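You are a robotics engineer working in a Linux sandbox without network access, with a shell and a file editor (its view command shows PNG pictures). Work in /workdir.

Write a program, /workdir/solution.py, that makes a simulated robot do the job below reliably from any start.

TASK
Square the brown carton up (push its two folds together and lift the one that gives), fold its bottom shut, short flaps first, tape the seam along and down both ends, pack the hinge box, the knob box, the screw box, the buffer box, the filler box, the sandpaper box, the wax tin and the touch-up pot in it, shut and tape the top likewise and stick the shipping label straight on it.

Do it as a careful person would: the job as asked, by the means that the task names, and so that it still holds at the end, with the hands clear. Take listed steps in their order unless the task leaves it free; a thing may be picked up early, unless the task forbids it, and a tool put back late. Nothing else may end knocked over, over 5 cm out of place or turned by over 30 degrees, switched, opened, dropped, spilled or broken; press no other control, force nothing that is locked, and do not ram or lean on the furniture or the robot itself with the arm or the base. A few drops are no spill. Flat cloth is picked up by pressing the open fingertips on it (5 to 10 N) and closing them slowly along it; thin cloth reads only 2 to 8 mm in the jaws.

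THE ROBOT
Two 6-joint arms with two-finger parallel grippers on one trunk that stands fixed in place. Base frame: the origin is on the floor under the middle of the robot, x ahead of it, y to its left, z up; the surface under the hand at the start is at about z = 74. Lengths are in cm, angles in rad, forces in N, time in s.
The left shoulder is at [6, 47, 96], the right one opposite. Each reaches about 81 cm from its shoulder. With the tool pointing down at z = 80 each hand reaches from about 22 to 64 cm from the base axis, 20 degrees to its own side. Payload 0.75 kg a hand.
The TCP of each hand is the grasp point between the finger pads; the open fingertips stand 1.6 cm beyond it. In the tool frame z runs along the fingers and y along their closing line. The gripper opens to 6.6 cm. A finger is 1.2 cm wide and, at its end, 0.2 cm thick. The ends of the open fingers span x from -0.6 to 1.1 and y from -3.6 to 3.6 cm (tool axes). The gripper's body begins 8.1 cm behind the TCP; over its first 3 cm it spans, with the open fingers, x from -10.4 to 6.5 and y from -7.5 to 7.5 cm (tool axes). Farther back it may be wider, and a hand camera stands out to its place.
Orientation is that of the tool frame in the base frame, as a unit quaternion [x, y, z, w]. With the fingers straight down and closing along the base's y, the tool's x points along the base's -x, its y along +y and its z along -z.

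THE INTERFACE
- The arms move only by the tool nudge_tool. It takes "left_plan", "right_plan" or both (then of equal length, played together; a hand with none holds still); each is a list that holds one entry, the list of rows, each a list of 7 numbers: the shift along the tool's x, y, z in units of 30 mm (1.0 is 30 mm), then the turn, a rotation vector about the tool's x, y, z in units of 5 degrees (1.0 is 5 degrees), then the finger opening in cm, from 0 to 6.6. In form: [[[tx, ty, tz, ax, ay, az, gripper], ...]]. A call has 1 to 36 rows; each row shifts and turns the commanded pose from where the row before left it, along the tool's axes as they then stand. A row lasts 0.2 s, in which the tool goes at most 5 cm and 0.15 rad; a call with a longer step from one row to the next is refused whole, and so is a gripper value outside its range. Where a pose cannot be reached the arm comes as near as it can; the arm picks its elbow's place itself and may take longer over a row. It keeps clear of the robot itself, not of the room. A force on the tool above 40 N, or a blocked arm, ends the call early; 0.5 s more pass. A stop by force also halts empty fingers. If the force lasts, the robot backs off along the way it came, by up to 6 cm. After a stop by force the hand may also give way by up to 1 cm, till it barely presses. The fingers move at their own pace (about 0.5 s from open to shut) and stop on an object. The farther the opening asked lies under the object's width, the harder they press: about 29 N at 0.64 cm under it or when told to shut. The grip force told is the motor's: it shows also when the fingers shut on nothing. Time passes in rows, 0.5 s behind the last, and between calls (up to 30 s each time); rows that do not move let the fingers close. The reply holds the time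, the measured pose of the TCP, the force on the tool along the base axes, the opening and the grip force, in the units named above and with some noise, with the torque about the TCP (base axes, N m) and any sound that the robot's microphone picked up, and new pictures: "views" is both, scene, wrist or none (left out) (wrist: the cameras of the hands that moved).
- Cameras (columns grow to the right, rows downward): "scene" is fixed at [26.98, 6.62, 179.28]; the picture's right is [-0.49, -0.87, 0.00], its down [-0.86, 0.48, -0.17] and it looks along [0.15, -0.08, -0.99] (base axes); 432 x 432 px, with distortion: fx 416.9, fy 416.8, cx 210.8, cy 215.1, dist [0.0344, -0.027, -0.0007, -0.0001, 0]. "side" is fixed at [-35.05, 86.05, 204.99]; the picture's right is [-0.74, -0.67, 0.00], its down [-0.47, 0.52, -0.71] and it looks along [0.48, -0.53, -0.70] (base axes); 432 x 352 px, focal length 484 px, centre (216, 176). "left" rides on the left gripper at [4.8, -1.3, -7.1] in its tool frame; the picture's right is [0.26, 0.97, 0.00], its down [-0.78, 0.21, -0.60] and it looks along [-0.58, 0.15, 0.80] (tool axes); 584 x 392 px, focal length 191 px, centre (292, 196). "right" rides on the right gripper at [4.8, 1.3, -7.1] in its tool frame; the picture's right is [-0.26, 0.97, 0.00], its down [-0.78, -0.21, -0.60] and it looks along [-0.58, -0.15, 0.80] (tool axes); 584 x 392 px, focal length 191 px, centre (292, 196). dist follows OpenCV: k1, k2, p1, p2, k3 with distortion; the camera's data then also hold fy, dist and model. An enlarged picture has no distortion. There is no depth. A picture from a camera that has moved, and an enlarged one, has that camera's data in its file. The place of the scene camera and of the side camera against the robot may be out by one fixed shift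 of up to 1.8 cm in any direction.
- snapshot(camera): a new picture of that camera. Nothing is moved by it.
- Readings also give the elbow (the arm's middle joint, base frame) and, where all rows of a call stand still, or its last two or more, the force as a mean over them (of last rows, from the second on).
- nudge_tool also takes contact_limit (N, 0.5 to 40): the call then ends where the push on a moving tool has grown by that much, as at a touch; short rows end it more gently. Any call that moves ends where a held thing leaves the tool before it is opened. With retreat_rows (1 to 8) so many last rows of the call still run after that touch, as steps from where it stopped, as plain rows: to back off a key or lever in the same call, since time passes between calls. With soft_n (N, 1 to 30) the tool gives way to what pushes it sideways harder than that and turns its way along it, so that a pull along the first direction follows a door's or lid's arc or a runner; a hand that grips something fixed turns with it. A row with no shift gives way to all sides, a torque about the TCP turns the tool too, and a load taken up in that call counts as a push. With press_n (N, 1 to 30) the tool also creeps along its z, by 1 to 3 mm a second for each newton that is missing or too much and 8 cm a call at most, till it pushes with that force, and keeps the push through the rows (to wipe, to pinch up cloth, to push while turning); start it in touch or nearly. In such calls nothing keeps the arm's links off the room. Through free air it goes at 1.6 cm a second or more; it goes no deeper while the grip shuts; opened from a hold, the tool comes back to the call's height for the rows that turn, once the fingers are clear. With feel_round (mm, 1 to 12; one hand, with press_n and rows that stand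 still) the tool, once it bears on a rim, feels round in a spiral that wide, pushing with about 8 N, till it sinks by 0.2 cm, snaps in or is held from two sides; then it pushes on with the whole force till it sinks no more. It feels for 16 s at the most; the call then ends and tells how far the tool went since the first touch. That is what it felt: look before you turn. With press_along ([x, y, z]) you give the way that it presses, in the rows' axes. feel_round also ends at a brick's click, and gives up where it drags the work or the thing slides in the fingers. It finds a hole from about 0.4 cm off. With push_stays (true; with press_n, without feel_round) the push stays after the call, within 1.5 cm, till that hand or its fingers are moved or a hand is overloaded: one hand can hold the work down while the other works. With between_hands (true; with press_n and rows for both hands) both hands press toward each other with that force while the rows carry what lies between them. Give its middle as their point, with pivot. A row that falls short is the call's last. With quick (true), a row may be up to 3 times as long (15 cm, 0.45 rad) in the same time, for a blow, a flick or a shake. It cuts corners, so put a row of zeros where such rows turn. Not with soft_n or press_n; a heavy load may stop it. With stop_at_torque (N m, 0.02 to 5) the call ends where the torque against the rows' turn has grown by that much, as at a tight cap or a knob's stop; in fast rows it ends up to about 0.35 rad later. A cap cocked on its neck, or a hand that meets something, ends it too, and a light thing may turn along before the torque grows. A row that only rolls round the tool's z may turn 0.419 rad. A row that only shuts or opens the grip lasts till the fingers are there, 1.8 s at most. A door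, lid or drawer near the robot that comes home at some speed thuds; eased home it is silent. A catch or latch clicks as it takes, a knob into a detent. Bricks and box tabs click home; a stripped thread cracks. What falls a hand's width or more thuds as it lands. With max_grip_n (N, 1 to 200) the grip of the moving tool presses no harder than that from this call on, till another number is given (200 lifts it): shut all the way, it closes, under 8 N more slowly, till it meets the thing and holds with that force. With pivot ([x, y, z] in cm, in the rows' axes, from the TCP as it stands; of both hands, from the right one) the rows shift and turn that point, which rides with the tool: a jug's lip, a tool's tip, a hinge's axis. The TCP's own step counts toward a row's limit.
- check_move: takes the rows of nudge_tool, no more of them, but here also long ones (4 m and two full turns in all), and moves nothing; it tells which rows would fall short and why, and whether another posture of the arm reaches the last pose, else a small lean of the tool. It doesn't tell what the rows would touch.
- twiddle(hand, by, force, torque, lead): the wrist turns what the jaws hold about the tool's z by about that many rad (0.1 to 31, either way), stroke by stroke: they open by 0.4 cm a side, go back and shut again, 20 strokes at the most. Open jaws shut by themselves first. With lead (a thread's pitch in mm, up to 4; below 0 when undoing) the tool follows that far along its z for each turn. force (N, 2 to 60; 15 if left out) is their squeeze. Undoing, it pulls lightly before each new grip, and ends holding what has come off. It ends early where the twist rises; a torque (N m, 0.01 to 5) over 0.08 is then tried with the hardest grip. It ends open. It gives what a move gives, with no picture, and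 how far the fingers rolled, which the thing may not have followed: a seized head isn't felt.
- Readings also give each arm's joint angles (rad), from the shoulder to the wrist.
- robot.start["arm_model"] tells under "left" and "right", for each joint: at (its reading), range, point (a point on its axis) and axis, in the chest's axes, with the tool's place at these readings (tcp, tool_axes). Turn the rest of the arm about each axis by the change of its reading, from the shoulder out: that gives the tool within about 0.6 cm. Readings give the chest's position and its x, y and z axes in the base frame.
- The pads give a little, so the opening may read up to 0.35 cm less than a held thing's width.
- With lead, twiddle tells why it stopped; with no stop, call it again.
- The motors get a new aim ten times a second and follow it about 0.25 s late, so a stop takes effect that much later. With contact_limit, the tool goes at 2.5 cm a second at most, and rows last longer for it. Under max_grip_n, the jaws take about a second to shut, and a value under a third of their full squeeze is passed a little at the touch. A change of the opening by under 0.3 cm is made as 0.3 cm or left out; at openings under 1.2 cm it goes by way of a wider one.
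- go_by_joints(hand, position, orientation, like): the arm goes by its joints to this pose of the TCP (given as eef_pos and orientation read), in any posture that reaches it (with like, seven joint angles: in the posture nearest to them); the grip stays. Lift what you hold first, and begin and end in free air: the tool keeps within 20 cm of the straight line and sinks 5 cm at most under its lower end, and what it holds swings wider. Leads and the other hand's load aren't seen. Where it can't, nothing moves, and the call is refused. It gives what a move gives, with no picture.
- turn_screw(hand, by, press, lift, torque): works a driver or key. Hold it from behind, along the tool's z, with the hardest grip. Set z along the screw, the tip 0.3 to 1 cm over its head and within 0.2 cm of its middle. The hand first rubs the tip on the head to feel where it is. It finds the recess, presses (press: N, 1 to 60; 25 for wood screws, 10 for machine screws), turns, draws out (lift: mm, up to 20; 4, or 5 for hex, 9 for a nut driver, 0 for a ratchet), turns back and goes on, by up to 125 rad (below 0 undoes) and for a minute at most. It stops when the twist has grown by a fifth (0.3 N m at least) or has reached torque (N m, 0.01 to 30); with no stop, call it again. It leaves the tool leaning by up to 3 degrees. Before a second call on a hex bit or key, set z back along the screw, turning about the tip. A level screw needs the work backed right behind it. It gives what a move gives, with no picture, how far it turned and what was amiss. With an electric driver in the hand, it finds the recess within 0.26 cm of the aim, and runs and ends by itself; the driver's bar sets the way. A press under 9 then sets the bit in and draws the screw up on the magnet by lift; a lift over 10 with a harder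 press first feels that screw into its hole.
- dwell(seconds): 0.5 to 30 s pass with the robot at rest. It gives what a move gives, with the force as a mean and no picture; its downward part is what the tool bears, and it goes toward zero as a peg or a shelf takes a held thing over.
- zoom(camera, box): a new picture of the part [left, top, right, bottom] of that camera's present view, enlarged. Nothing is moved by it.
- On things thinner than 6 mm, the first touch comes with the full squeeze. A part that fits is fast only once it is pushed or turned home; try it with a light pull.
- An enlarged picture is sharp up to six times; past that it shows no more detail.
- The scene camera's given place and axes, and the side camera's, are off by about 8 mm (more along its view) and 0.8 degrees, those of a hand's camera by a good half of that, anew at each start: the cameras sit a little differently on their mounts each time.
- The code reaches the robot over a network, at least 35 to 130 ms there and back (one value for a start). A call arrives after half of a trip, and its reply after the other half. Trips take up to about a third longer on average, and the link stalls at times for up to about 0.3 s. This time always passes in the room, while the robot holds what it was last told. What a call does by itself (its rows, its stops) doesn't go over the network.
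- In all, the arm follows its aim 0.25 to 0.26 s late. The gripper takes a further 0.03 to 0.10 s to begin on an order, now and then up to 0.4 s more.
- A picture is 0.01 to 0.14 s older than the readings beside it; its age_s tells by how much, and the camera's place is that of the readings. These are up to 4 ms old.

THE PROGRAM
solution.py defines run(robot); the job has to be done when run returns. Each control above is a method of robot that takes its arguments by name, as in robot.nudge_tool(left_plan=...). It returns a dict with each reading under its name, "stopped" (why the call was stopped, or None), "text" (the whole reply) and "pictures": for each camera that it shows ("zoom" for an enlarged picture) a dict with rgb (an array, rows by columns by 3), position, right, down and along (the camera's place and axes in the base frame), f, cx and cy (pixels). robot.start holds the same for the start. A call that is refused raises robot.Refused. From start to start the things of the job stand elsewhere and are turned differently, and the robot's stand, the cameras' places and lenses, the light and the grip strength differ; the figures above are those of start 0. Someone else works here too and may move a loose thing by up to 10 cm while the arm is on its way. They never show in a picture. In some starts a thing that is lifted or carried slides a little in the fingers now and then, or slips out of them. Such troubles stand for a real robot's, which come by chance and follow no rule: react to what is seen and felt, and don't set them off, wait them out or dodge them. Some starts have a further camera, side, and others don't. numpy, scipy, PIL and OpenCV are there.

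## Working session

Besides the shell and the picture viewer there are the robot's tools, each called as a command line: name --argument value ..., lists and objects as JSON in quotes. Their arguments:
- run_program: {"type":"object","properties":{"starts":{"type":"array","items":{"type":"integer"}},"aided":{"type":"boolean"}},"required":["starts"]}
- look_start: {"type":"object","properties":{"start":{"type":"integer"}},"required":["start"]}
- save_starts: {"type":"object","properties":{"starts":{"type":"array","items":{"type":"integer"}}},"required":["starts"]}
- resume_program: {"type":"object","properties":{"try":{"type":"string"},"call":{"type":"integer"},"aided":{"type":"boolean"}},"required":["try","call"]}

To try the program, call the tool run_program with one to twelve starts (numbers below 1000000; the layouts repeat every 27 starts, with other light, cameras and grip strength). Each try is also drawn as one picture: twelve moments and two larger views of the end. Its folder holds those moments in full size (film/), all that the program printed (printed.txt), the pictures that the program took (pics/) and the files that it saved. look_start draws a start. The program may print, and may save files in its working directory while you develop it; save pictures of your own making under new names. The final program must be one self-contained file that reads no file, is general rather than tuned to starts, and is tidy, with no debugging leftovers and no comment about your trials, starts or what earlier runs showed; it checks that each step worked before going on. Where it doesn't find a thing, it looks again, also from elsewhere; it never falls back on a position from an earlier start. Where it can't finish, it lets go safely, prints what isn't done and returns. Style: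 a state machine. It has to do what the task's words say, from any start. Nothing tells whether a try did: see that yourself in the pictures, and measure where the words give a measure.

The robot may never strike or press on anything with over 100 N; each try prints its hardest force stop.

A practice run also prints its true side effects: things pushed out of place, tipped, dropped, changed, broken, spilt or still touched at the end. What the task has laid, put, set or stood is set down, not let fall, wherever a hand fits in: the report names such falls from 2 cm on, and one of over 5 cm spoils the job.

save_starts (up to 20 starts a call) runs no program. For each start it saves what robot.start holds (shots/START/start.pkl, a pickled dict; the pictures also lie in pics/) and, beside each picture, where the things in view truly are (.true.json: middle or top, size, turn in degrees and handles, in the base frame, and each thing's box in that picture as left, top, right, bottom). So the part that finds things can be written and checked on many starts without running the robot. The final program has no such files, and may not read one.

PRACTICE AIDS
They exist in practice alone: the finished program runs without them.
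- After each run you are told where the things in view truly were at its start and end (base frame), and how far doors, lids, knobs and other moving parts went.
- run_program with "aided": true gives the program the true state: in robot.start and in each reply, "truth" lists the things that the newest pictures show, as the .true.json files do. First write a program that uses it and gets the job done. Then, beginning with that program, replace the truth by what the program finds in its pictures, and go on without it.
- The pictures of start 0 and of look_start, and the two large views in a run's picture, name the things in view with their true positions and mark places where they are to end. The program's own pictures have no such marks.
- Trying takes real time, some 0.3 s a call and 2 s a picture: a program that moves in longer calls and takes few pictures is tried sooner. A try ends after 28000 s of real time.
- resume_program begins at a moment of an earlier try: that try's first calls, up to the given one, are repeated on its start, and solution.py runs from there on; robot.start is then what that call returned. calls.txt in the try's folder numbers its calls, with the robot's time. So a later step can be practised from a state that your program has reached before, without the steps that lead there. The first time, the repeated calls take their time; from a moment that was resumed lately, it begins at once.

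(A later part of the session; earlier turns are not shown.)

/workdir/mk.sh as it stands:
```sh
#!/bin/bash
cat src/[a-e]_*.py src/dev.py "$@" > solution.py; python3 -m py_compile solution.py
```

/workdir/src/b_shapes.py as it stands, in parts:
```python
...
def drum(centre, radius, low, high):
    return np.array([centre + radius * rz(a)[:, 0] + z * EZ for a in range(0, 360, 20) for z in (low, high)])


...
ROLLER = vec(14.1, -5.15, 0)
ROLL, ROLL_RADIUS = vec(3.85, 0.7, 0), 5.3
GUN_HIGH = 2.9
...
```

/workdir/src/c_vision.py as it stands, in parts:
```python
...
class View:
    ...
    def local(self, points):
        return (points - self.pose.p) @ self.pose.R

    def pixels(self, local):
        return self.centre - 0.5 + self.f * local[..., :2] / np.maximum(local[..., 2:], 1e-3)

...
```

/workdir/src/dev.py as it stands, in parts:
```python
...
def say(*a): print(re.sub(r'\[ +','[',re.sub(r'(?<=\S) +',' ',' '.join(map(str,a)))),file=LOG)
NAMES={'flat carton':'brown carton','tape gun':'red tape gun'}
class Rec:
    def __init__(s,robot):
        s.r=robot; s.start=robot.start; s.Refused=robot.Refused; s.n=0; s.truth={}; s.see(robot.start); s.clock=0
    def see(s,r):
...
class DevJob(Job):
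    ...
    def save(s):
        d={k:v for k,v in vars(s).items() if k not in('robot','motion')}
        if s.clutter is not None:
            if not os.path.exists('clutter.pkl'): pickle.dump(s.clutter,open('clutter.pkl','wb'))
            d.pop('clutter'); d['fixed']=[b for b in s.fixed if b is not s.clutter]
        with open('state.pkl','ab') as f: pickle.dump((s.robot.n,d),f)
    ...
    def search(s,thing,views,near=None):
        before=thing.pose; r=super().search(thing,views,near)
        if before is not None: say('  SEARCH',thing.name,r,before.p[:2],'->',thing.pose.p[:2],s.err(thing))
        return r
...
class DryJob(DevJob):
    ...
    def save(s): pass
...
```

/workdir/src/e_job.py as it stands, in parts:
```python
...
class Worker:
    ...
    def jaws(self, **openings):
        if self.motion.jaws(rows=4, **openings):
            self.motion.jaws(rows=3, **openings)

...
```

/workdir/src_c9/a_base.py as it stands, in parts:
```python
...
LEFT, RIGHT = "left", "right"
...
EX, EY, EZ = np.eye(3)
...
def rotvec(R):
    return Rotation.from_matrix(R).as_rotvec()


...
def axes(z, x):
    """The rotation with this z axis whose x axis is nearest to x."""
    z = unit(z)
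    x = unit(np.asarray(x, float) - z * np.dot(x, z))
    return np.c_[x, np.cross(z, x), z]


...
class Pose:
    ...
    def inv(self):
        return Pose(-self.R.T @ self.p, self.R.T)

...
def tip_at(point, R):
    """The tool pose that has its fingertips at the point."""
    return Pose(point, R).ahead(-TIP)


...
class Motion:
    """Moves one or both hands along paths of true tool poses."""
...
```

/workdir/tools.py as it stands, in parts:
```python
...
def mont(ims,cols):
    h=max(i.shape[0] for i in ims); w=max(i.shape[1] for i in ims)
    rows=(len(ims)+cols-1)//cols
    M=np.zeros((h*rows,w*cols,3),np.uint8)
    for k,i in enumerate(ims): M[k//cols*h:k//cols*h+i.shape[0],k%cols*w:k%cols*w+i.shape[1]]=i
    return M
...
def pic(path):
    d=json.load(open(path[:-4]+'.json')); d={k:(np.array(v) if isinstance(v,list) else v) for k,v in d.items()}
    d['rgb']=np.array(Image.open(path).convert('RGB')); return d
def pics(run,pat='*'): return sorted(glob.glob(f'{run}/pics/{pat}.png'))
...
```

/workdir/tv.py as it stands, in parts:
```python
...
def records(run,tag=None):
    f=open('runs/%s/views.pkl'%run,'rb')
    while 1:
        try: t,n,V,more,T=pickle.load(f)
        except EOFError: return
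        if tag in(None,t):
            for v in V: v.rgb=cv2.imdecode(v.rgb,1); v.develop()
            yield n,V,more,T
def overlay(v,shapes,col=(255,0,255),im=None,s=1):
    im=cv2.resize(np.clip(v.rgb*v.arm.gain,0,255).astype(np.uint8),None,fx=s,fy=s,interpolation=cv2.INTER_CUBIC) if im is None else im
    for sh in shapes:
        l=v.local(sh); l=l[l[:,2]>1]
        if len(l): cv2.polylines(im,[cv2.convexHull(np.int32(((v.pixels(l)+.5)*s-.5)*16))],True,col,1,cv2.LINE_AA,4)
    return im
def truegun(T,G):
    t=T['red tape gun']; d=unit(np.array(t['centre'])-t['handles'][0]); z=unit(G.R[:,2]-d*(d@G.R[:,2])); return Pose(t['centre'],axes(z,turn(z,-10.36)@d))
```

```bash
cd /workdir; cat src/dev.py; cat exp/tp.py; cat exp/x2.py; cat tv.py; cat st.sh lg.sh tl.sh
```

```text
# ---- development helpers
import pickle, time, os, sys, types, traceback, copy
_mod=types.ModuleType('devmod'); sys.modules['devmod']=_mod
for _k,_v in list(globals().items()):
    if isinstance(_v,type) and _v.__module__==__name__: _v.__module__='devmod'; setattr(_mod,_k,_v)
np.set_printoptions(precision=2,suppress=True,linewidth=250)
DRY=os.environ.get('DRY')
LOG=open('log.txt','w',buffering=1)
def say(*a): print(re.sub(r'\[ +','[',re.sub(r'(?<=\S) +',' ',' '.join(map(str,a)))),file=LOG)
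NAMES={'flat carton':'brown carton','tape gun':'red tape gun'}
class Rec:
    def __init__(s,robot):
        s.r=robot; s.start=robot.start; s.Refused=robot.Refused; s.n=0; s.truth={}; s.see(robot.start); s.clock=0
    def see(s,r):
        s.clock=r.get('clock',getattr(s,'clock',0))
        for t in r.get('truth') or []: s.truth[t['name']]=dict(t,n=s.n)
    def __getattr__(s,name):
        if name.startswith('__'): raise AttributeError
        f=getattr(s.r,name)
        def g(**k):
            r=f(**k); s.n+=1; s.see(r); return r
        return g
def logged(name,show):
    f=globals()[name]
    def g(*a,**k):
        t=time.time(); r=f(*a,**k); say('  PLAN',name,show(r,*a),'%.1fs'%(time.time()-t)); return r
    globals()[name]=g
logged('plan_squaring',lambda r,*a:'%.2f slide %s shift %s x %s stop %s fork %s'%(r[0],(a[0].inv()@r[1].blank).p[:2],r[1].shift,r[1].x,r[1].stop_style,r[1].lead_style))
logged('plan_standing',lambda r,*a:'%.2f lift %s early %s yaw %s swing %.0f'%(r[0],r[1].lift,r[1].early,r[1].goal.values[2],np.degrees(np.arcsin(-r[1].pinch.R[1,2]))))
logged('plan_gun_grip',lambda r,*a:'off %.0f'%r.gap(GUN_GRIP)[1])
logged('plan_tape_start',lambda r,*a:r)
logged('plan_label',lambda r,*a:'%.2f %s'%r)
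logged('plan_packing',lambda r,i,pk,f,pl,o:'%s %.2f %s %s at %s best pick %.2f'%(i.name,r[0],r[1] and tuple(r[1]),r[2],np.round(pl,1),pk[0][0] if pk else -9))
logged('pick_options',lambda r,i,*a:'%s %s %d'%(i.name,i.pose.p[:2].round(),len(r)))
logged('plan_setting_aside',lambda r,i,*a:'%s %.2f %s %s -> %s'%(i.name,r[0],r[1] and tuple(r[1]),i.pose.p[:2].round(),r[2] and r[2].p[:2]))
_route=route
def route(arm,goal,obstacles):
    t=time.time(); p=_route(arm,goal,obstacles)
    c=[clearance(arm_points(arm.hand,q,arm.grip,arm.load),obstacles) for q in p]; k=int(np.argmin(c))
    if c[k]<.7 or time.time()-t>2:
        P=arm_points(arm.hand,p[k],arm.grip,arm.load); say('  ROUTE',arm.hand,'room %.1f at %d/%d'%(c[k],k,len(p)),min(obstacles,key=lambda o:o.distance(P).min()).name,'%.1fs'%(time.time()-t))
    return p
class DevMotion(Motion):
    job=None
    def trace(s,paths,**o):
        w=[]
        for h,p in paths.items():
            p=np.array(p); sl=[slack(q) for q in p]; k=int(np.argmin(sl))
            if sl[k]<2 or p[:,2].max()>164: w.append('%s slack %.0f at %d/%d q=%s'%(h,sl[k],k,len(p),np.round(p[k])))
            if np.abs(p[:,4]).min()<8 and sys._getframe(1).f_code.co_name=='move': w.append('%s singular %.0f'%(h,np.abs(p[:,4]).min()))
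        if DRY and sys._getframe(1).f_code.co_name=='move':
            n=len(p); low={}; j=s.job; W=j.obstacles(j.carton,j.blank)+[BENCH_TOP] if j.state not in('pack','take_label') else j.obstacles()
            for k in range(0,n):
                pts={h:arm_points(h,paths[h][k] if h in paths else a.q,a.grip,a.load if j.state=='tape' else None) for h,a in s.arms.items()}
                for h in paths:
                    for B in W:
                        d=clearance(pts[h],[B])
                        if d<low.get((h,B.name),(-1.05 if B.name=='bench' and j.state in('square','open_up','clear') else .3,))[0]: low[h,B.name]=(d,k)
                if np.linalg.norm(pts[LEFT].mean(0)-pts[RIGHT].mean(0))<35:
                    d=cKDTree(pts[LEFT]).query(pts[RIGHT],distance_upper_bound=3)[0].min()
                    if d<low.get(('hands',''),(1.2,))[0]: low['hands','']=(d,k)
            w+=['%s/%s %.1f at %d/%d'%(*key,*v,n) for key,v in low.items()]
        if w: say('  WARN',where(),'; '.join(w))
        return super().trace(paths,**o)
    def play(s,commands,**o):
        if DRY:
            for h in commands:
                a=s.arms[h]; a.joints=a.aim.copy(); a.command=commands[h][-1]; a.reported=forward(h,a.joints); a.opening=a.grip
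            s.robot.n+=1; s.robot.clock+=.2*len(commands[h])+.6; s.heard.update(['rip','snap']); return
        r=super().play(commands,**o); t=''
        for h in commands:
            a=s.arms[h]; t+=' %s %s e%s F%s g%.1f'%(h[0],np.round(a.tip,1),np.round(a.pose.p-a.goal.p,1),np.round(a.force).astype(int),a.opening)
        extra=[l for l in s.reply['text'].split('\n') if not re.match(r'(left|right)_(eef_pos|orientation|force|wrist_torque|opening|gripper_force|joint angles|elbow|mean force):|chest|clock|stops so|(left|right) joints allow',l)]
        say(s.robot.n,'%.0f'%s.reply['clock'],where(),t,*extra)
        if any('heard' in l and not re.fullmatch(r'heard: (rip|snap)',l) for l in extra) or r: say('  NOTE',s.robot.n,where(),*extra)
        return r
def where():
    f=sys._getframe(1); skip=('play','trace','move','go','push','travel','where','swing','jaws','roll','carry','look_at','view_carton')
    while f.f_code.co_name in skip: f=f.f_back
    return '%s:%d'%(f.f_code.co_name,f.f_lineno)
class DevJob(Job):
    state=''
    def __init__(s,robot):
        super().__init__(Rec(robot)); s.motion=DevMotion(s.robot); s.arms=s.motion.arms; s.motion.job=s
    def true(s,name,fresh=12):
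        t=s.robot.truth.get(NAMES.get(name,name)); return t if t and t['n']>=s.robot.n-fresh else None
    def err(s,thing):
        t=s.true(thing.name,30)
        if not t or thing.pose is None: return '?'
        yaw=t['yaw']+90*(thing.name in('flat carton','shipping label'))
        return '%s %.0f'%(np.round(thing.pose.p[:2]-t['centre'][:2],1),wrap(thing.yaw-yaw,90 if 'knob' in thing.name else 180)*(not getattr(thing,'round',0)))
    def carton_truth(s,c):
        t=s.true('brown carton')
        if not t: return '?'
        T={k[13:]:v['now'] for k,v in s.robot.truth.items() if 'now' in v and v['n']>=s.robot.n-12}
        w=[f(T[k]) for k,f in(('right wall',float),('left wall',float),('back wall',lambda v:180-v)) if k in T]
        front=c.panels()[2]; mid=(front[0]+front[1])/2; mid=mid-c.top.R[:,2]*HIGH
        if c.stance==UPRIGHT: mid=c.top@vec(WIDE,0,-HIGH)
        m='top' if c.stance==UPRIGHT else 'bottom'; order=('back','front') if c.stance==UPRIGHT else ('front','back')
        return 'err %s yaw %.0f tilt %s wall %s/%.0f flaps %s / %s'%(np.round(mid-t['centre'],1),wrap(c.values[2]-t['yaw']-90,180),t['tilt'],w[:1],90-c.shear,[T.get('%s %s flap'%(k,m)) for k in('right','left',*order)],np.round(c.flaps))
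    def keep(s,tag,views,*more):
        with open('views.pkl','ab') as f:
            out=[]
            for v in views:
                u=copy.copy(v); u.colours=None; u.arm=copy.copy(v.arm); u.rgb=cv2.imencode('.png',v.rgb)[1]; out.append(u)
            pickle.dump((tag,s.robot.n,out,more,s.robot.truth),f)
    def save(s):
        d={k:v for k,v in vars(s).items() if k not in('robot','motion')}
        if s.clutter is not None:
            if not os.path.exists('clutter.pkl'): pickle.dump(s.clutter,open('clutter.pkl','wb'))
            d.pop('clutter'); d['fixed']=[b for b in s.fixed if b is not s.clutter]
        with open('state.pkl','ab') as f: pickle.dump((s.robot.n,d),f)
    def restore(s,run,n):
        f=open('/workdir/runs/%s/state.pkl'%run,'rb')
        while 1:
            k,d=pickle.load(f)
            if k==n: break
        vars(s).update(d); s.motion.arms=s.arms; s.robot.n=n; s.clutter=pickle.load(open('/workdir/runs/%s/clutter.pkl'%run,'rb'))
        s.fixed.append(s.clutter)
        if 'clock' in s.robot.start: s.motion.take(s.robot.start)
    def search(s,thing,views,near=None):
        before=thing.pose; r=super().search(thing,views,near)
        if before is not None: say('  SEARCH',thing.name,r,before.p[:2],'->',thing.pose.p[:2],s.err(thing))
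        return r
    def follow(s,thing,views):
        before=thing.pose; m=refit(views,thing)[1]; r=super().follow(thing,views)
        say('  SEE',thing.name,r,'m%.2f'%m,'moved %.1f'%thing.pose.gap(before)[0],'err',s.err(thing))
        if len(views)<9 or thing is s.blank: s.keep('follow',views,thing)
        return r
    def check_stowed(s,item,hand):
        super().check_stowed(item,hand); t=s.true(item.name)
        say('  STOWED',item.name,s.packed[item.name].p,'true',t and (np.round(s.carton.foot.inv()@t['centre'],1),wrap(t['yaw']-s.carton.values[2]-90,180).round(),t['tilt']))
    def squeeze(s):
        F=super().squeeze(); L,R=s.arms.values(); say('  SQUEEZE %.0f %.2f'%(F,np.linalg.norm(L.tip-R.tip)-np.linalg.norm(L.goal.ahead(TIP).p-R.goal.ahead(TIP).p))); return F
JOB=[None]
_fit_carton=fit_carton
def fit_carton(views,guesses,loose=(12,12,12,12)):
    j=JOB[0]; t=time.time(); c,m=_fit_carton(views,guesses,loose); say('  CARTON',j.state,c.stance,len(views),'m%.2f'%m,np.round(c.values[:3],1),j.carton_truth(c),'%.1fs'%(time.time()-t))
    j.keep('carton',views,guesses,loose,c); return c,m
_fit_hanging_gun=fit_hanging_gun
def fit_hanging_gun(views,gun,tool,hanging):
    j=JOB[0]; h,m=_fit_hanging_gun(views,gun,tool,hanging); t=j.true('tape gun'); G=tool@h.inv(); N=tool@hanging.inv(); e=''
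    if t:
        d=unit(np.array(t['centre'])-t['handles'][0]); z=unit(G.R[:,2]-d*(d@G.R[:,2])); T=Pose(t['centre'],axes(z,turn(z,-10.36)@d)); C=j.carton.top.R
        e='roller err %s nominal err %s'%((G@ROLLER-T@ROLLER)@C,(N@ROLLER-T@ROLLER)@C)
    say('  GUN m%.2f'%m,len(views),h.p-hanging.p,'%.1f'%h.gap(hanging)[1],e); j.keep('gun',views,gun,tool,h); return h,m
class DryJob(DevJob):
    def survey(s):
        import json,glob
        T={t['name']:t for f in glob.glob('/workdir/shots/%s/pics/*.true.json'%DRY) for t in json.load(open(f))['things']}
        T.update(pickle.load(open('/workdir/extra.pkl','rb')).get(int(DRY),{}))
        c=T['brown carton']; s.blank.pose=K=on_table(*c['centre'][:2],wrap(c['yaw']+90,180))
        g=T.get('red tape gun'); s.gun.pose=on_table(*g['centre'][:2],g['yaw']) if g else on_table(max(K.p[0],40)+5,K.p[1]-41+min(0,5-heading(K.R[:,0]))*.2,10)
        l=T['shipping label']; s.label.pose=on_table(*l['centre'][:2],l['yaw']+90)
        for n,i in s.items.items(): i.pose=on_table(*T[n]['centre'][:2],T[n]['yaw'])
        r=[t for n,t in T.items() if n=='end rail'][0]['centre']; dx=5*(int(DRY) in(6,15)); y=r[1]
        C=s.clutter=Clutter.__new__(Clutter); cells=np.moveaxis(np.indices(C.CELLS),0,-1)+C.low
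        front=max(69+dx,max(i.pose.p[0] for i in s.items.values() if abs(i.pose.p[1]-y+35)<24)+3.3)
        B=[Block('',Pose((45.5+dx,y,74)),(10,4.5,4)),Block('',Pose((30.5+dx,y+4,74)),(2.2,7.5,3)),Block('',Pose((front+15,y-38,74)),(15,20,40)),Block('',Pose((45+dx,y+25,74)),(9,14,4))]+[Block('',Pose((x+dx,y,74)),(1.5,2.8,21)) for x in(39,45.5,52)]
        solid=np.min([b.distance(cells) for b in B],axis=0)<0
        C.field=np.float32(ndimage.distance_transform_edt(~solid)-ndimage.distance_transform_edt(solid))-.5
        C.inland=ndimage.distance_transform_edt((cells[:,:,0,0]>22+dx)&(cells[:,:,0,1]>y-97))
        s.choose_workplace(); s.fixed.append(C)
        for h,a in s.arms.items(): a.joints=postures(h,SURVEY[-1][h==RIGHT])[0][0]; a.aim=a.joints.copy()
        return 'clear'
    def see(s,*hands): return [None]
    def locate(s,thing,views=()): pass
    def holds(s,*a): return True
    def squeeze(s): return 22
    def gives(s,plan,h):
        a=np.r_[0:31:5]; s.push(left=list(map(plan.stop,a)),right=list(map(plan.lead,a))); return True
    def check_stowed(s,*a): pass
    def save(s): pass
if DRY:
    def fit_carton(views,guesses,loose=None):
        if len(views)<2: say('  WARN',JOB[0].state,'views',len(views))
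        return guesses[0],1
    def fit_hanging_gun(views,gun,tool,hanging):
        if len(views)<2: say('  WARN gun views',len(views))
        return hanging,1
    def refit(views,thing): return thing.pose,1
RESUME={}
STOP_AT=os.environ.get("STOP")
def run(robot):
    job=JOB[0]=(DryJob if DRY else DevJob)(robot); job.state='survey'
    k=int(re.search(r'start(\d+)',os.getcwd()).group(1)) if not DRY else 0
    if k in RESUME and not DRY: job.restore(*RESUME[k])
    visits=Counter()
    try:
        while job.state not in('done',STOP_AT):
            visits[job.state]+=1
            if visits[job.state]>min(MOST_VISITS.get(job.state,6),PATIENCE if job.state=='recover' else 99):
                job.state='done' if job.state=='give_up' else 'give_up'; continue
            job.save(); say('STATE',job.state,job.robot.n,'t %.0f'%job.robot.clock)
            try: job.state=getattr(job,job.state)()
            except (Trouble,robot.Refused) as e:
                say('TROUBLE',job.state,job.robot.n,e,[f.lineno for f in traceback.extract_tb(e.__traceback__)[1:3]])
                if DRY: raise
                job.robot.snapshot(camera='scene'); job.state=job.state if job.state=='give_up' else 'recover'
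    except Exception as e:
        say('FAIL',job.state,job.robot.n,repr(e),'' if isinstance(e,Trouble) else traceback.format_exc())
    if not DRY: job.robot.snapshot(camera='scene')
    say('END',job.state,job.robot.n,'t %.0f'%job.robot.clock,job.undone)
PATIENCE=5

def tape_lab(robot,run_,call):
    job=JOB[0]=DevJob(robot); job.restore(run_,call); s=job; top=s.carton.top; heard=s.motion.heard
    def TR(tag=''):
        s.robot.snapshot(camera='right'); t=s.true('tape gun',0); c=s.true('brown carton',40)
        if not t: say('   TRUE ?'); return
        G=s.arms[RIGHT].pose@s.hanging.inv()
        d=unit(np.array(t['centre'])-t['handles'][0]); z=unit(G.R[:,2]-d*(d@G.R[:,2])); T=Pose(t['centre'],axes(z,turn(z,-10.36)@d))
        up=s.carton.stance==UPRIGHT; yaw=s.carton.values[2]; yaw+=wrap(c['yaw']+90-yaw,180)
        C=Pose(c['centre'],rz(yaw))@Pose((-WIDE if up else WIDE,0,HIGH))
        say('   TRUE',tag,C.inv()@(T@ROLLER),'tilt %.0f'%np.degrees(np.arcsin(d@C.R[:,0])),'rips',heard['rip'],'snap',heard['snap']); return C.inv()@(T@ROLLER)
    def roll(*way,speed=0.8,x=0):
        s.push(right=[gun_at(top@Pose((x,0,0)),*step)@s.hanging for step in way],speed=speed,spin=5)
    s.robot.snapshot(camera='right'); t=s.true('tape gun',0); G=s.arms[RIGHT].pose@s.hanging.inv()
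    d=unit(np.array(t['centre'])-t['handles'][0]); z=unit(G.R[:,2]-d*(d@G.R[:,2])); T=Pose(t['centre'],axes(z,turn(z,-10.36)@d))
    s.hanging=T.inv()@s.arms[RIGHT].pose; say('hanging',s.hanging.p,s.hanging.gap(GUN_HANGING)); ROLLER_OFF[:]=(0,0,0.5)
    s.travel(LEFT,seam_holder(top,10),OPEN); s.push(left=seam_holder(top,-1.8))
    return s,top,heard,TR,roll

def run(robot):
    s,top,heard,TR,roll=tape_lab(robot,'078_start31',184); left=s.arms[LEFT]; X=[-0.3]
    def step(y,z,lean):
        roll((y,z,lean),x=X[0]); p=TR('%.1f %.1f'%(y,z))
        if p is not None: X[0]-=0.4*p[0]
    roll((-17,-2,-40),(-15.3,-4,-40),speed=2,x=X[0])
    for z in np.arange(-4.4,1.5,0.7): step(-12,z,-40)
    roll((-14.5, 1.5, -35), (-14.5, 3.8, -20), (-11.8, 3.8, -15), speed=1.4,x=X[0]); TR()
    for y in np.arange(-11.8,-3,0.6): step(y,0.3,-15)
    roll((-3.4,2.8,-15),(2,2.8,-8),x=X[0]); TR('hop')
    s.go(left=[left.goal + 5 * EZ, left.goal + top.R @ vec(3, 2, 7), long_pusher(top, LEFT, 90, 3, 3)])
    s.push(left=long_pusher(top, LEFT, 90, -2.8, 3))
    for y in np.arange(2,12.1,0.6): step(y,0.3,-8+(y-2)*2.3)
    roll((11.5, 2.5, 25), (15, 2.5, 50), (14.7, 0.3, 58), speed=1.4,x=X[0]); TR()
    for z in np.arange(0.3,-6.2,0.6*-1): step(12.3,z,58)
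    for lean in (45,38,30,22):
        step(12.3,-5,lean)
        if heard['snap']: break
    roll((16, -4, lean), (16, 4, 20), speed=1.5)
    s.push(left=[left.goal + 5 * EZ, left.goal + vec(-3, 16, 14)], right=[gun_at(top, 8, 6, 10) @ s.hanging], speed=3)
    s.return_gun(); s.check_seam()
    s.robot.snapshot(camera='scene')
import sys,os,pickle,types,runpy
os.makedirs('/tmp/tv',exist_ok=True); os.chdir('/tmp/tv'); globals().update(runpy.run_path('/workdir/solution.py')); os.chdir('/workdir')
from tools import save,mont
PAINT=np.uint8([(0,0,0),(255,0,255),(60,90,60),(180,140,90),(130,130,130),(255,255,255),(0,0,255),(0,200,200),(255,255,0),(255,0,0),(255,128,0),(140,0,200),(0,255,0)])
def records(run,tag=None):
    f=open('runs/%s/views.pkl'%run,'rb')
    while 1:
        try: t,n,V,more,T=pickle.load(f)
        except EOFError: return
        if tag in(None,t):
            for v in V: v.rgb=cv2.imdecode(v.rgb,1); v.develop()
            yield n,V,more,T
def overlay(v,shapes,col=(255,0,255),im=None,s=1):
    im=cv2.resize(np.clip(v.rgb*v.arm.gain,0,255).astype(np.uint8),None,fx=s,fy=s,interpolation=cv2.INTER_CUBIC) if im is None else im
    for sh in shapes:
        l=v.local(sh); l=l[l[:,2]>1]
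        if len(l): cv2.polylines(im,[cv2.convexHull(np.int32(((v.pixels(l)+.5)*s-.5)*16))],True,col,1,cv2.LINE_AA,4)
    return im
def truegun(T,G):
    t=T['red tape gun']; d=unit(np.array(t['centre'])-t['handles'][0]); z=unit(G.R[:,2]-d*(d@G.R[:,2])); return Pose(t['centre'],axes(z,turn(z,-10.36)@d))
#!/bin/bash
# st.sh runprefix : one-line-ish summary of each start
for d in runs/$1*_start*; do echo "== $d"; grep -E "^STATE|^TROUBLE|^FAIL|^END|NOTE|CARTON|GUN|STOWED|SEARCH|WARN|ROUTE${2:+|$2}" $d/log.txt | sed 's/np.float64//g; s/ (the readings are.*//' | awk '/^STATE/{printf "%s%s@%s",(p?" ":""),$2,$3;p=1;next}{if(p)print "";p=0;print}END{if(p)print ""}' | cut -c1-${3:-210}; done
#!/bin/bash
# lg.sh runprefix start from-pattern
f=$(ls -d runs/$1*_start$2 | tail -1)/log.txt
awk "/${3:-STATE}/{f=1} f" $f | grep -v "^END" | cut -c1-${4:-190} | head -${5:-60}
#!/bin/bash
# tl.sh runprefix : tape lab summary
awk '/ r \[/{match($0,/ r \[.*/); r=substr($0,RSTART); sub(/ r \[[^]]*\] /,"",r); sub(/g[0-9.]+/,"",r); sub(/heard.*/,"",r)} /TRUE/{sub(/ +TRUE /,""); print $0, r} /FAIL|NOTE|TROUBLE|Error/{print}' runs/$1*/log.txt | cut -c1-${2:-170}
```

```bash
cd /workdir; ./mk.sh; grep -h "GUN" runs/07[678]*/log.txt | cut -c1-200; grep -h -i "robot's body" runs/078*/log.txt | cut -c1-420 | head -8; cat tools.py | head -40
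```

```text
  GUN m0.73 2 [-0.3 0. -0.32] 11.6 roller err [-1.47 -0.6 0.27] nominal err [2.64 -0.45 0.02]
  GUN m0.74 2 [0. 0. -0.55] 5.0 roller err [-1.08 -0.59 0.2 ] nominal err [1.09 -0.52 0.04]
  GUN m0.78 2 [-0.2 0. 0.15] 42.5 roller err [-0.16 -0.27 0.12] nominal err [12.26 1.64 -4.76]
  GUN m0.76 2 [-0.4 0. -0.25] 26.3 roller err [-0.62 -0.66 0.43] nominal err [8. 0.32 -1.26]
  GUN m0.76 2 [-0.4 0. -0.22] 16.6 roller err [-0.96 -0.92 0.31] nominal err [4.69 -0.33 -0.05]
  GUN m0.73 2 [0.1 0. -0.35] 10.2 roller err [-1.45 0.17 1.23] nominal err [2.1 -0.17 0.29]
  GUN m0.67 2 [-0.1 0. -0.03] 6.6 roller err [-0.63 0.22 1.08] nominal err [1.42 -0.27 0.61]
272 544 draw_back:1547 r [7.3 7.6 112. ] e[0. 0. 0.] F[4 -13 -8] g2.3 right hand out of reach, approached as far as the arm can: row 3 (row 3: the arm would meet the robot's body; short by 0.8 cm and 0.0 rad)
  NOTE 272 draw_back:1547 right hand out of reach, approached as far as the arm can: row 3 (row 3: the arm would meet the robot's body; short by 0.8 cm and 0.0 rad)
274 548 return_gun:2012 r [7.3 7.6 112. ] e[0. 0. 0.] F[1 -2 -3] g2.3 right hand out of reach, approached as far as the arm can: row 1 (row 1: the arm would meet the robot's body; short by 4.4 cm and 0.035 rad)
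  NOTE 274 return_gun:2012 right hand out of reach, approached as far as the arm can: row 1 (row 1: the arm would meet the robot's body; short by 4.4 cm and 0.035 rad)
TROUBLE recover 274 right hand out of reach, approached as far as the arm can: row 1 (row 1: the arm would meet the robot's body; short by 4.4 cm and 0.035 rad) [2217, 2208]
277 551 return_gun:2012 r [7.3 7.6 112. ] e[0. 0. 0.] F[2 -5 -5] g2.3 right hand out of reach, approached as far as the arm can: row 1 (row 1: the arm would meet the robot's body; short by 2.6 cm and 0.017 rad)
  NOTE 277 return_gun:2012 right hand out of reach, approached as far as the arm can: row 1 (row 1: the arm would meet the robot's body; short by 2.6 cm and 0.017 rad)
TROUBLE recover 277 right hand out of reach, approached as far as the arm can: row 1 (row 1: the arm would meet the robot's body; short by 2.6 cm and 0.017 rad) [2217, 2208]
import pickle, json, numpy as np, cv2
from PIL import Image
def st(i): return pickle.load(open(f'shots/{i}/start.pkl','rb'))
def truth(i):
    import glob
    out={}
    for f in sorted(glob.glob(f'shots/{i}/pics/*.true.json')):
        for t in json.load(open(f))['things']: out.setdefault(t['name'],t)
    return out
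def save(name,img,s=1):
    if s!=1: img=cv2.resize(img,None,fx=s,fy=s,interpolation=cv2.INTER_CUBIC)
    Image.fromarray(img).save('v/'+name+'.png')
def mont(ims,cols):
    h=max(i.shape[0] for i in ims); w=max(i.shape[1] for i in ims)
    rows=(len(ims)+cols-1)//cols
    M=np.zeros((h*rows,w*cols,3),np.uint8)
    for k,i in enumerate(ims): M[k//cols*h:k//cols*h+i.shape[0],k%cols*w:k%cols*w+i.shape[1]]=i
    return M
import glob, sys, os
def lastrun():
    return sorted(glob.glob('runs/*'))[-1]
def pic(path):
    d=json.load(open(path[:-4]+'.json')); d={k:(np.array(v) if isinstance(v,list) else v) for k,v in d.items()}
    d['rgb']=np.array(Image.open(path).convert('RGB')); return d
def pics(run,pat='*'): return sorted(glob.glob(f'{run}/pics/{pat}.png'))
def show(paths,cols=3,s=1,name='a'):
    ims=[]
    for p in paths:
        im=np.array(Image.open(p).convert('RGB'))
        if s!=1: im=cv2.resize(im,None,fx=s,fy=s,interpolation=cv2.INTER_AREA if s<1 else cv2.INTER_CUBIC)
        cv2.putText(im,os.path.basename(p)[:-4],(3,14),0,0.5,(255,255,0),1); ims.append(im)
    save(name,mont(ims,cols))
```

View /workdir/start0/pics/000_side.png

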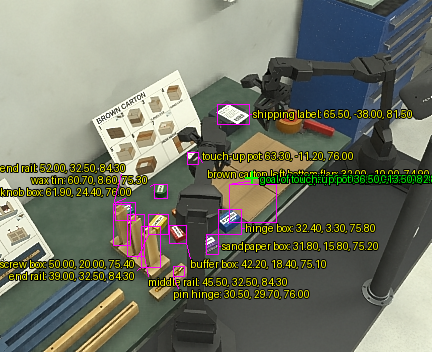

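```bash
cd /workdir; cat > exp/x3.py <<'E'

def run(robot):
    m=Motion(robot); arm=m.arms[RIGHT]
    def check(poses):
        rows=[]; a=arm.command
        for b in poses:
            c=a.inv()@b; rows.append([*(c.p/3),*(np.degrees(rotvec(c.R))/5),0]); a=b
        return robot.check_move(right_plan=[np.array(rows).tolist()])['text']
    m.jaws(right=0)
    for z in (92,100,108,116,124,132):
        for y in (0,-4,-8,-12,-16):
            R=axes((-1,0.25,-0.25),(0,0,-1))
            way=[tip_at((x,y,z),R) for x in np.arange(20,-11,-1.0)]
            t=check(way); k=re.search(r'row (\d+): ([^;]*)',t)
            say(z,y,k and (21-int(k.group(1)),k.group(2)), t[:300] if (z,y)==(108,0) else '')
E
./mk.sh exp/x3.py
cat > t_gun.py <<'E'
from tv import *
ims=[]
import glob
for d in sorted(glob.glob('runs/07[678]*')):
    run=d[5:]
    try: R=list(records(run,'gun'))
    except Exception as e: continue
    for n,V,(gun,tool,h),T in R[:1]:
        G=tool@h.inv(); TG=truegun(T,G)
        for v in V[-1:]:
            P=G@Pose(-GUN_HIGH*EZ); Q=TG@Pose(-GUN_HIGH*EZ)
            sh=(*gun.shapes,drum(ROLLER,1.2,.4,5.4))
            im=overlay(v,[P@s for s in sh],s=3); im=overlay(v,[Q@s for s in sh],(0,255,0),im,3)
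            u,w=(v.pixels(v.local(G@ROLL))*3).astype(int)
            ims.append(im[max(w-200,0):w+300,max(u-200,0):u+200])
save('a',mont(ims,4)); print(len(ims))
E
python3 t_gun.py
```

```text
3
```

run_program --starts '[0]'

```text
start 0: the program ran to its end; ended at 4 s after 31 calls; force stops 0; side effects: none; picture: runs/084_start0/film.png
truly, at the start (base frame, cm): brown carton middle [41.0, -13.5, 74.2], turned -90.0 degrees; hinge box middle [32.4, 3.3, 75.8], turned 84.0 degrees; brown carton inside top [36.5, -13.5, 82.8], turned -90.0 degrees; knob box middle [61.9, 24.4, 76.0], turned -104.0 degrees; screw box middle [50.0, 20.0, 75.4], turned 102.0 degrees; buffer box middle [42.2, 18.4, 75.1], turned 163.0 degrees; filler box middle [48.0, 10.0, 75.1], turned -100.0 degrees; sandpaper box middle [31.8, 15.8, 75.2], turned -106.0 degrees; wax tin middle [60.7, 8.6, 75.3], turned -54.0 degrees; touch-up pot middle [63.3, -11.2, 76.0], turned 9.0 degrees; shipping label middle [65.5, -38.0, 81.5], turned -90.0 degrees; end rail middle [39.0, 32.5, 84.3], turned -90.0 degrees; middle rail middle [45.5, 32.5, 84.3], turned -90.0 degrees; pin hinge middle [30.5, 29.7, 76.0], turned -90.0 degrees; end rail middle [52.0, 32.5, 84.3], turned -90.0 degrees; brown carton left bottom flap middle [32.0, -10.0, 74.9], turned to 0.0 degrees (shut 90.0, open 0.0)
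truly, at the end (base frame, cm): brown carton middle [41.0, -13.5, 74.2], turned -90.0 degrees; hinge box middle [32.4, 3.3, 75.8], turned 84.0 degrees; brown carton inside top [36.5, -13.5, 82.8], turned -90.0 degrees; knob box middle [61.9, 24.4, 76.0], turned -104.0 degrees; screw box middle [50.0, 20.0, 75.4], turned 102.0 degrees; buffer box middle [42.2, 18.4, 75.1], turned 163.0 degrees; filler box middle [48.0, 10.0, 75.1], turned -100.0 degrees; sandpaper box middle [31.8, 15.8, 75.2], turned -106.0 degrees; wax tin middle [60.7, 8.6, 75.3], turned -54.0 degrees; touch-up pot middle [63.3, -11.2, 76.0], turned 9.0 degrees; shipping label middle [65.5, -38.0, 81.5], turned -90.0 degrees; end rail middle [39.0, 32.5, 84.3], turned -90.0 degrees; middle rail middle [45.5, 32.5, 84.3], turned -90.0 degrees; pin hinge middle [30.5, 29.7, 76.0], turned -90.0 degrees; end rail middle [52.0, 32.5, 84.3], turned -90.0 degrees; brown carton left bottom flap middle [32.0, -10.0, 74.9], turned to 0.0 degrees (shut 90.0, open 0.0)
truly, parts that move: brown carton left bottom flap turns from 90 (shut) to 0 (open) degrees: 0 at the start, 0 to 0 on the way, 0 at the end
```

View /workdir/v/a.png

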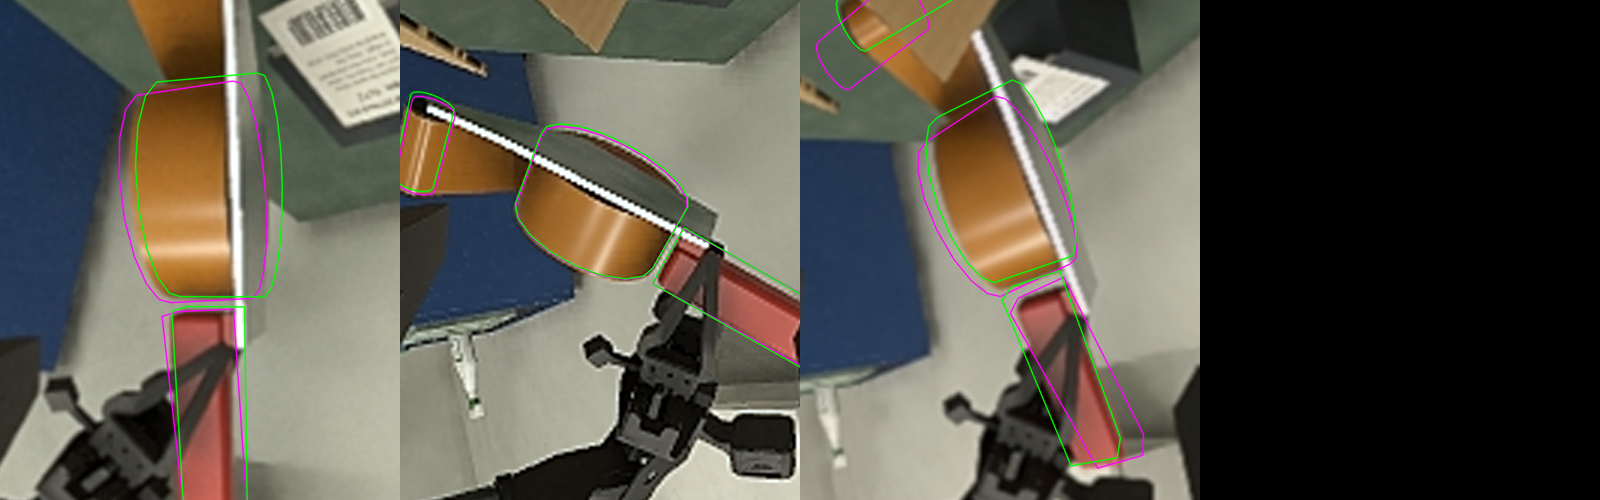

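```bash
cd /workdir; cat runs/084*/log.txt | cut -c1-400
```

```text
92 0 None 
92 -4 None 
92 -8 None 
92 -12 None 
92 -16 None 
100 0 None 
100 -4 None 
100 -8 None 
100 -12 None 
100 -16 None 
108 0 None every row is in reach
108 -4 None 
108 -8 None 
108 -12 None 
108 -16 None 
116 0 None 
116 -4 None 
116 -8 None 
116 -12 None 
116 -16 None 
124 0 (20, 'the arm is stretched') 
124 -4 (20, 'the arm is stretched') 
124 -8 None 
124 -12 None 
124 -16 (20, 'joint 5 at its end (1 is at the shoulder)') 
132 0 (20, 'the arm is stretched') 
132 -4 (20, 'the arm is stretched') 
132 -8 (20, 'the arm is stretched') 
132 -12 (20, 'joint 5 at its end (1 is at the shoulder)') 
132 -16 (20, 'joint 5 at its end (1 is at the shoulder)') 
```

```bash
cd /workdir; grep -l "robot's body" runs/078*/log.txt; grep -h "robot's body" runs/078*/log.txt | grep -v NOTE | grep -v TROUBLE | cut -c1-120 | sort | uniq | head -12; f=$(grep -l "robot's body" runs/078*/log.txt | head -1); grep -B8 -m1 "robot's body" $f | cut -c1-220
cat > t_gun.py <<'E'
from tv import *
from tools import *
ims=[]
import glob
for d in sorted(glob.glob('runs/07[678]*')):
    run=d[5:]
    try: R=list(records(run,'gun'))
    except Exception as e: continue
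    for n,V,(gun,tool,h),T in R[:1]:
        G=tool@h.inv(); TG=truegun(T,G)
        for v in V[:1]:
            P=G@Pose(-GUN_HIGH*EZ); Q=TG@Pose(-GUN_HIGH*EZ)
            sh=(*gun.shapes,drum(ROLLER,1.2,.4,5.4))
            im=overlay(v,[P@s for s in sh],s=1)
            ims.append(im)
for s in (31,44,47): ims.append(pic(pics('runs/078_start%d'%s,'*scene')[-1])['rgb'])
save('a',mont(ims,3)); print(len(ims))
E
python3 t_gun.py
```

```text
runs/078_start31/log.txt
runs/078_start44/log.txt
runs/078_start47/log.txt
100 189 measure_carton:1616 l [9.5 1. 94.3] e[0. 0. 0.] F[-2 -6 -2] g6.6 left hand out of reach, approached as far as th
112 231 measure_carton:1616 l [12.3 6.1 102.5] e[0. 0. 0.] F[-3 -6 -1] g6.6 left hand out of reach, approached as far as
115 211 measure_carton:1616 l [9.5 1.1 94.2] e[0. 0. 0.] F[-1 -7 -3] g6.6 left hand out of reach, approached as far as t
127 256 measure_carton:1616 l [12.2 6.1 102.6] e[0. 0. 0.] F[-2 -6 0] g6.6 left hand out of reach, approached as far as 
130 233 measure_carton:1616 l [9.6 1.1 94.4] e[0. 0. 0.] F[-3 -7 -3] g6.6 left hand out of reach, approached as far as t
142 282 measure_carton:1616 l [12.3 6.1 102.5] e[0. 0. 0.] F[-3 -6 -1] g6.6 left hand out of reach, approached as far as
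145 255 measure_carton:1616 l [9.6 1. 94.4] e[0. 0. 0.] F[-2 -6 -2] g6.6 left hand out of reach, approached as far as th
157 307 measure_carton:1616 l [12.1 5.9 102.5] e[0. 0. 0.] F[-2 -7 0] g6.6 left hand out of reach, approached as far as 
160 277 measure_carton:1616 l [9.6 1.3 94.3] e[0. 0. 0.] F[-2 -6 -3] g6.6 left hand out of reach, approached as far as t
172 332 measure_carton:1616 l [12.1 6. 102.5] e[0. 0. 0.] F[-2 -7 -1] g6.6 left hand out of reach, approached as far as 
272 544 draw_back:1547 r [7.3 7.6 112. ] e[0. 0. 0.] F[4 -13 -8] g2.3 right hand out of reach, approached as far as the 
274 548 return_gun:2012 r [7.3 7.6 112. ] e[0. 0. 0.] F[1 -2 -3] g2.3 right hand out of reach, approached as far as the 
265 535 stick:1973 r [14.7 10. 102.3] e[-1.6 0.4 -0.5] F[-4 5 -8] g2.4
266 536 stick:1973 r [15. 9.5 101.7] e[-2.1 0.5 -0.3] F[-10 17 -4] g2.5
TROUBLE tape 266 the tape does not stick [1995, 1976]
STATE recover 267 t 536
268 537 unhand:2203 l [37.5 -3. 93.6] e[-0.1 -1. 2.9] F[1 -1 24] g6.6
269 540 draw_back:1547 l [38.9 -1.2 99.9] e[0.1 -0. 0.3] F[0 -1 -3] g6.6
270 541 draw_back:1547 r [13.5 8.5 106.3] e[-0.5 0.1 -0.6] F[0 2 -7] g2.3
271 542 draw_back:1547 r [10.3 8. 110.7] e[-0.4 0.1 -0.7] F[4 -12 -8] g2.3 heard: snap
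272 544 draw_back:1547 r [7.3 7.6 112. ] e[0. 0. 0.] F[4 -13 -8] g2.3 right hand out of reach, approached as far as the arm can: row 3 (row 3: the arm would meet the robot's body; short by 0.8 cm and 0.0 rad)
6
```

View /workdir/v/a.png

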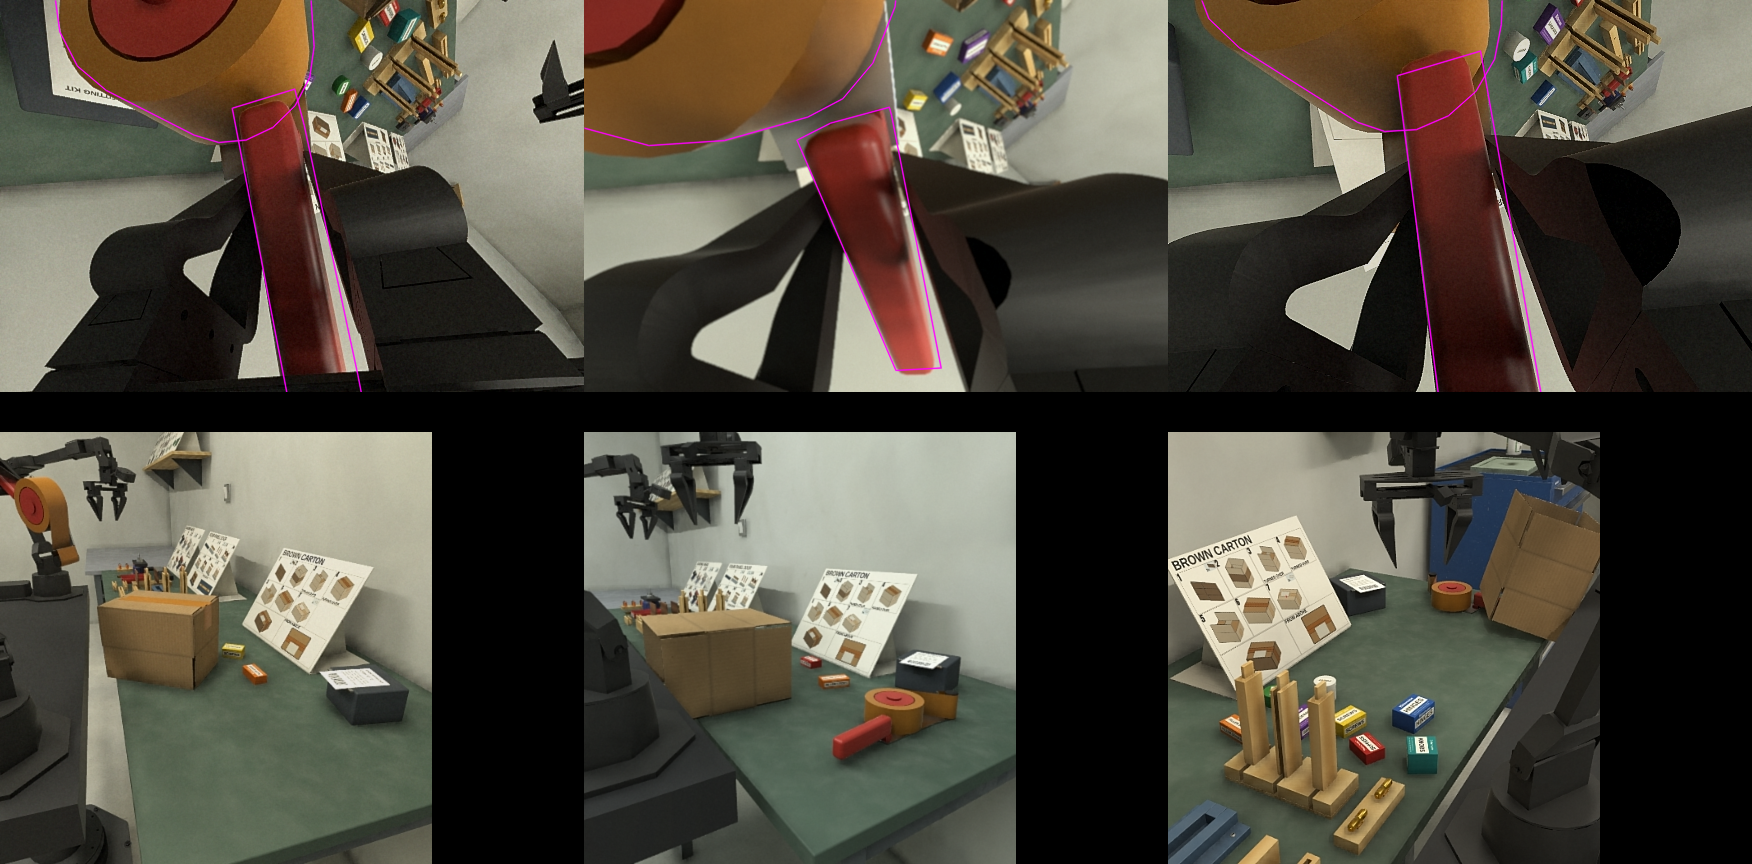

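```bash
cd /workdir; cat > exp/x3.py <<'E'

def run(robot):
    m=Motion(robot); arm=m.arms[RIGHT]
    def check(poses):
        rows=[]; a=arm.command
        for b in poses:
            c=a.inv()@b; rows.append([*(c.p/3),*(np.degrees(rotvec(c.R))/5),0]); a=b
        return robot.check_move(right_plan=[np.array(rows).tolist()])['text']
    m.jaws(right=0)
    for z in (90,100,110,120):
        o=[]
        for y in (4,0,-4,-8,-12,-16,-22):
            R=axes((-1,0.6,-0.25),(0,0,-1))
            way=[tip_at((x,y,z),R) for x in np.arange(5,-30,-1.0)]
            t=check(way); k=re.search(r'row (\d+): ([^;]*)',t)
            o.append((y,k and (6-int(k.group(1)),k.group(2)[-12:])))
        say(z,o)
    for z in (100,110,120):
        o=[]
        for x in (4,0,-4,-8,-12,-16,-20,-24):
            R=axes((0,1,-0.6),(0,0,-1))
            way=[tip_at((x,y,z),R) for y in np.arange(-16,19,1.0)]
            t=check(way); k=re.search(r'row (\d+): ([^;]*)',t)
            o.append((x,k and (int(k.group(1))-17,k.group(2)[-12:])))
        say(z,o)
E
./mk.sh exp/x3.py
```

```text
(no output)
```

run_program --starts '[0]' --aided true

```text
start 0: the program ran to its end; ended at 6 s after 53 calls; force stops 0; side effects: none; picture: runs/085_start0/film.png
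truly, at the start (base frame, cm): brown carton middle [41.0, -13.5, 74.2], turned -90.0 degrees; hinge box middle [32.4, 3.3, 75.8], turned 84.0 degrees; brown carton inside top [36.5, -13.5, 82.8], turned -90.0 degrees; knob box middle [61.9, 24.4, 76.0], turned -104.0 degrees; screw box middle [50.0, 20.0, 75.4], turned 102.0 degrees; buffer box middle [42.2, 18.4, 75.1], turned 163.0 degrees; filler box middle [48.0, 10.0, 75.1], turned -100.0 degrees; sandpaper box middle [31.8, 15.8, 75.2], turned -106.0 degrees; wax tin middle [60.7, 8.6, 75.3], turned -54.0 degrees; touch-up pot middle [63.3, -11.2, 76.0], turned 9.0 degrees; shipping label middle [65.5, -38.0, 81.5], turned -90.0 degrees; end rail middle [39.0, 32.5, 84.3], turned -90.0 degrees; middle rail middle [45.5, 32.5, 84.3], turned -90.0 degrees; pin hinge middle [30.5, 29.7, 76.0], turned -90.0 degrees; end rail middle [52.0, 32.5, 84.3], turned -90.0 degrees; brown carton left bottom flap middle [32.0, -10.0, 74.9], turned to 0.0 degrees (shut 90.0, open 0.0)
truly, at the end (base frame, cm): brown carton middle [41.0, -13.5, 74.2], turned -90.0 degrees; hinge box middle [32.4, 3.3, 75.8], turned 84.0 degrees; brown carton inside top [36.5, -13.5, 82.8], turned -90.0 degrees; knob box middle [61.9, 24.4, 76.0], turned -104.0 degrees; screw box middle [50.0, 20.0, 75.4], turned 102.0 degrees; buffer box middle [42.2, 18.4, 75.1], turned 163.0 degrees; filler box middle [48.0, 10.0, 75.1], turned -100.0 degrees; sandpaper box middle [31.8, 15.8, 75.2], turned -106.0 degrees; wax tin middle [60.7, 8.6, 75.3], turned -54.0 degrees; touch-up pot middle [63.3, -11.2, 76.0], turned 9.0 degrees; shipping label middle [65.5, -38.0, 81.5], turned -90.0 degrees; end rail middle [39.0, 32.5, 84.3], turned -90.0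 degrees; middle rail middle [45.5, 32.5, 84.3], turned -90.0 degrees; pin hinge middle [30.5, 29.7, 76.0], turned -90.0 degrees; end rail middle [52.0, 32.5, 84.3], turned -90.0 degrees; brown carton left bottom flap middle [32.0, -10.0, 74.9], turned to 0.0 degrees (shut 90.0, open 0.0)
truly, parts that move: brown carton left bottom flap turns from 90 (shut) to 0 (open) degrees: 0 at the start, 0 to 0 on the way, 0 at the end
```

```bash
cd /workdir; cat runs/085*/log.txt | cut -c1-400
```

```text
90 [(4, (-21, "robot's body")), (0, (-18, "robot's body")), (-4, (-24, "robot's body")), (-8, (-23, "robot's body")), (-12, (-22, "robot's body")), (-16, (-20, "robot's body")), (-22, (-18, "robot's body"))]
100 [(4, (-21, "robot's body")), (0, (-18, "robot's body")), (-4, (-24, "robot's body")), (-8, (-23, "robot's body")), (-12, (-21, "robot's body")), (-16, (-20, "robot's body")), (-22, (-18, "robot's body"))]
110 [(4, (-20, "robot's body")), (0, (-18, "robot's body")), (-4, (-24, "robot's body")), (-8, (-23, "robot's body")), (-12, (-21, "robot's body")), (-16, (-20, "robot's body")), (-22, (-18, "robot's body"))]
120 [(4, (-20, "robot's body")), (0, (-18, "robot's body")), (-4, (-24, "robot's body")), (-8, (-22, "robot's body")), (-12, (-21, "robot's body")), (-16, (-20, "robot's body")), (-22, (-18, "robot's body"))]
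100 [(4, None), (0, (-16, "robot's body")), (-4, (-16, "robot's body")), (-8, (-16, "robot's body")), (-12, (-16, "robot's body")), (-16, (-16, "robot's body")), (-20, (-16, "robot's body")), (-24, (-16, "robot's body"))]
110 [(4, None), (0, (-16, "robot's body")), (-4, (-16, "robot's body")), (-8, (-16, "robot's body")), (-12, (-16, "robot's body")), (-16, (-16, "robot's body")), (-20, (-16, "robot's body")), (-24, (-16, "robot's body"))]
120 [(4, None), (0, (-16, "robot's body")), (-4, (-16, "robot's body")), (-8, (-16, "robot's body")), (-12, (-16, "robot's body")), (-16, (-16, "robot's body")), (-20, (-16, "robot's body")), (-24, (-16, "robot's body"))]
```

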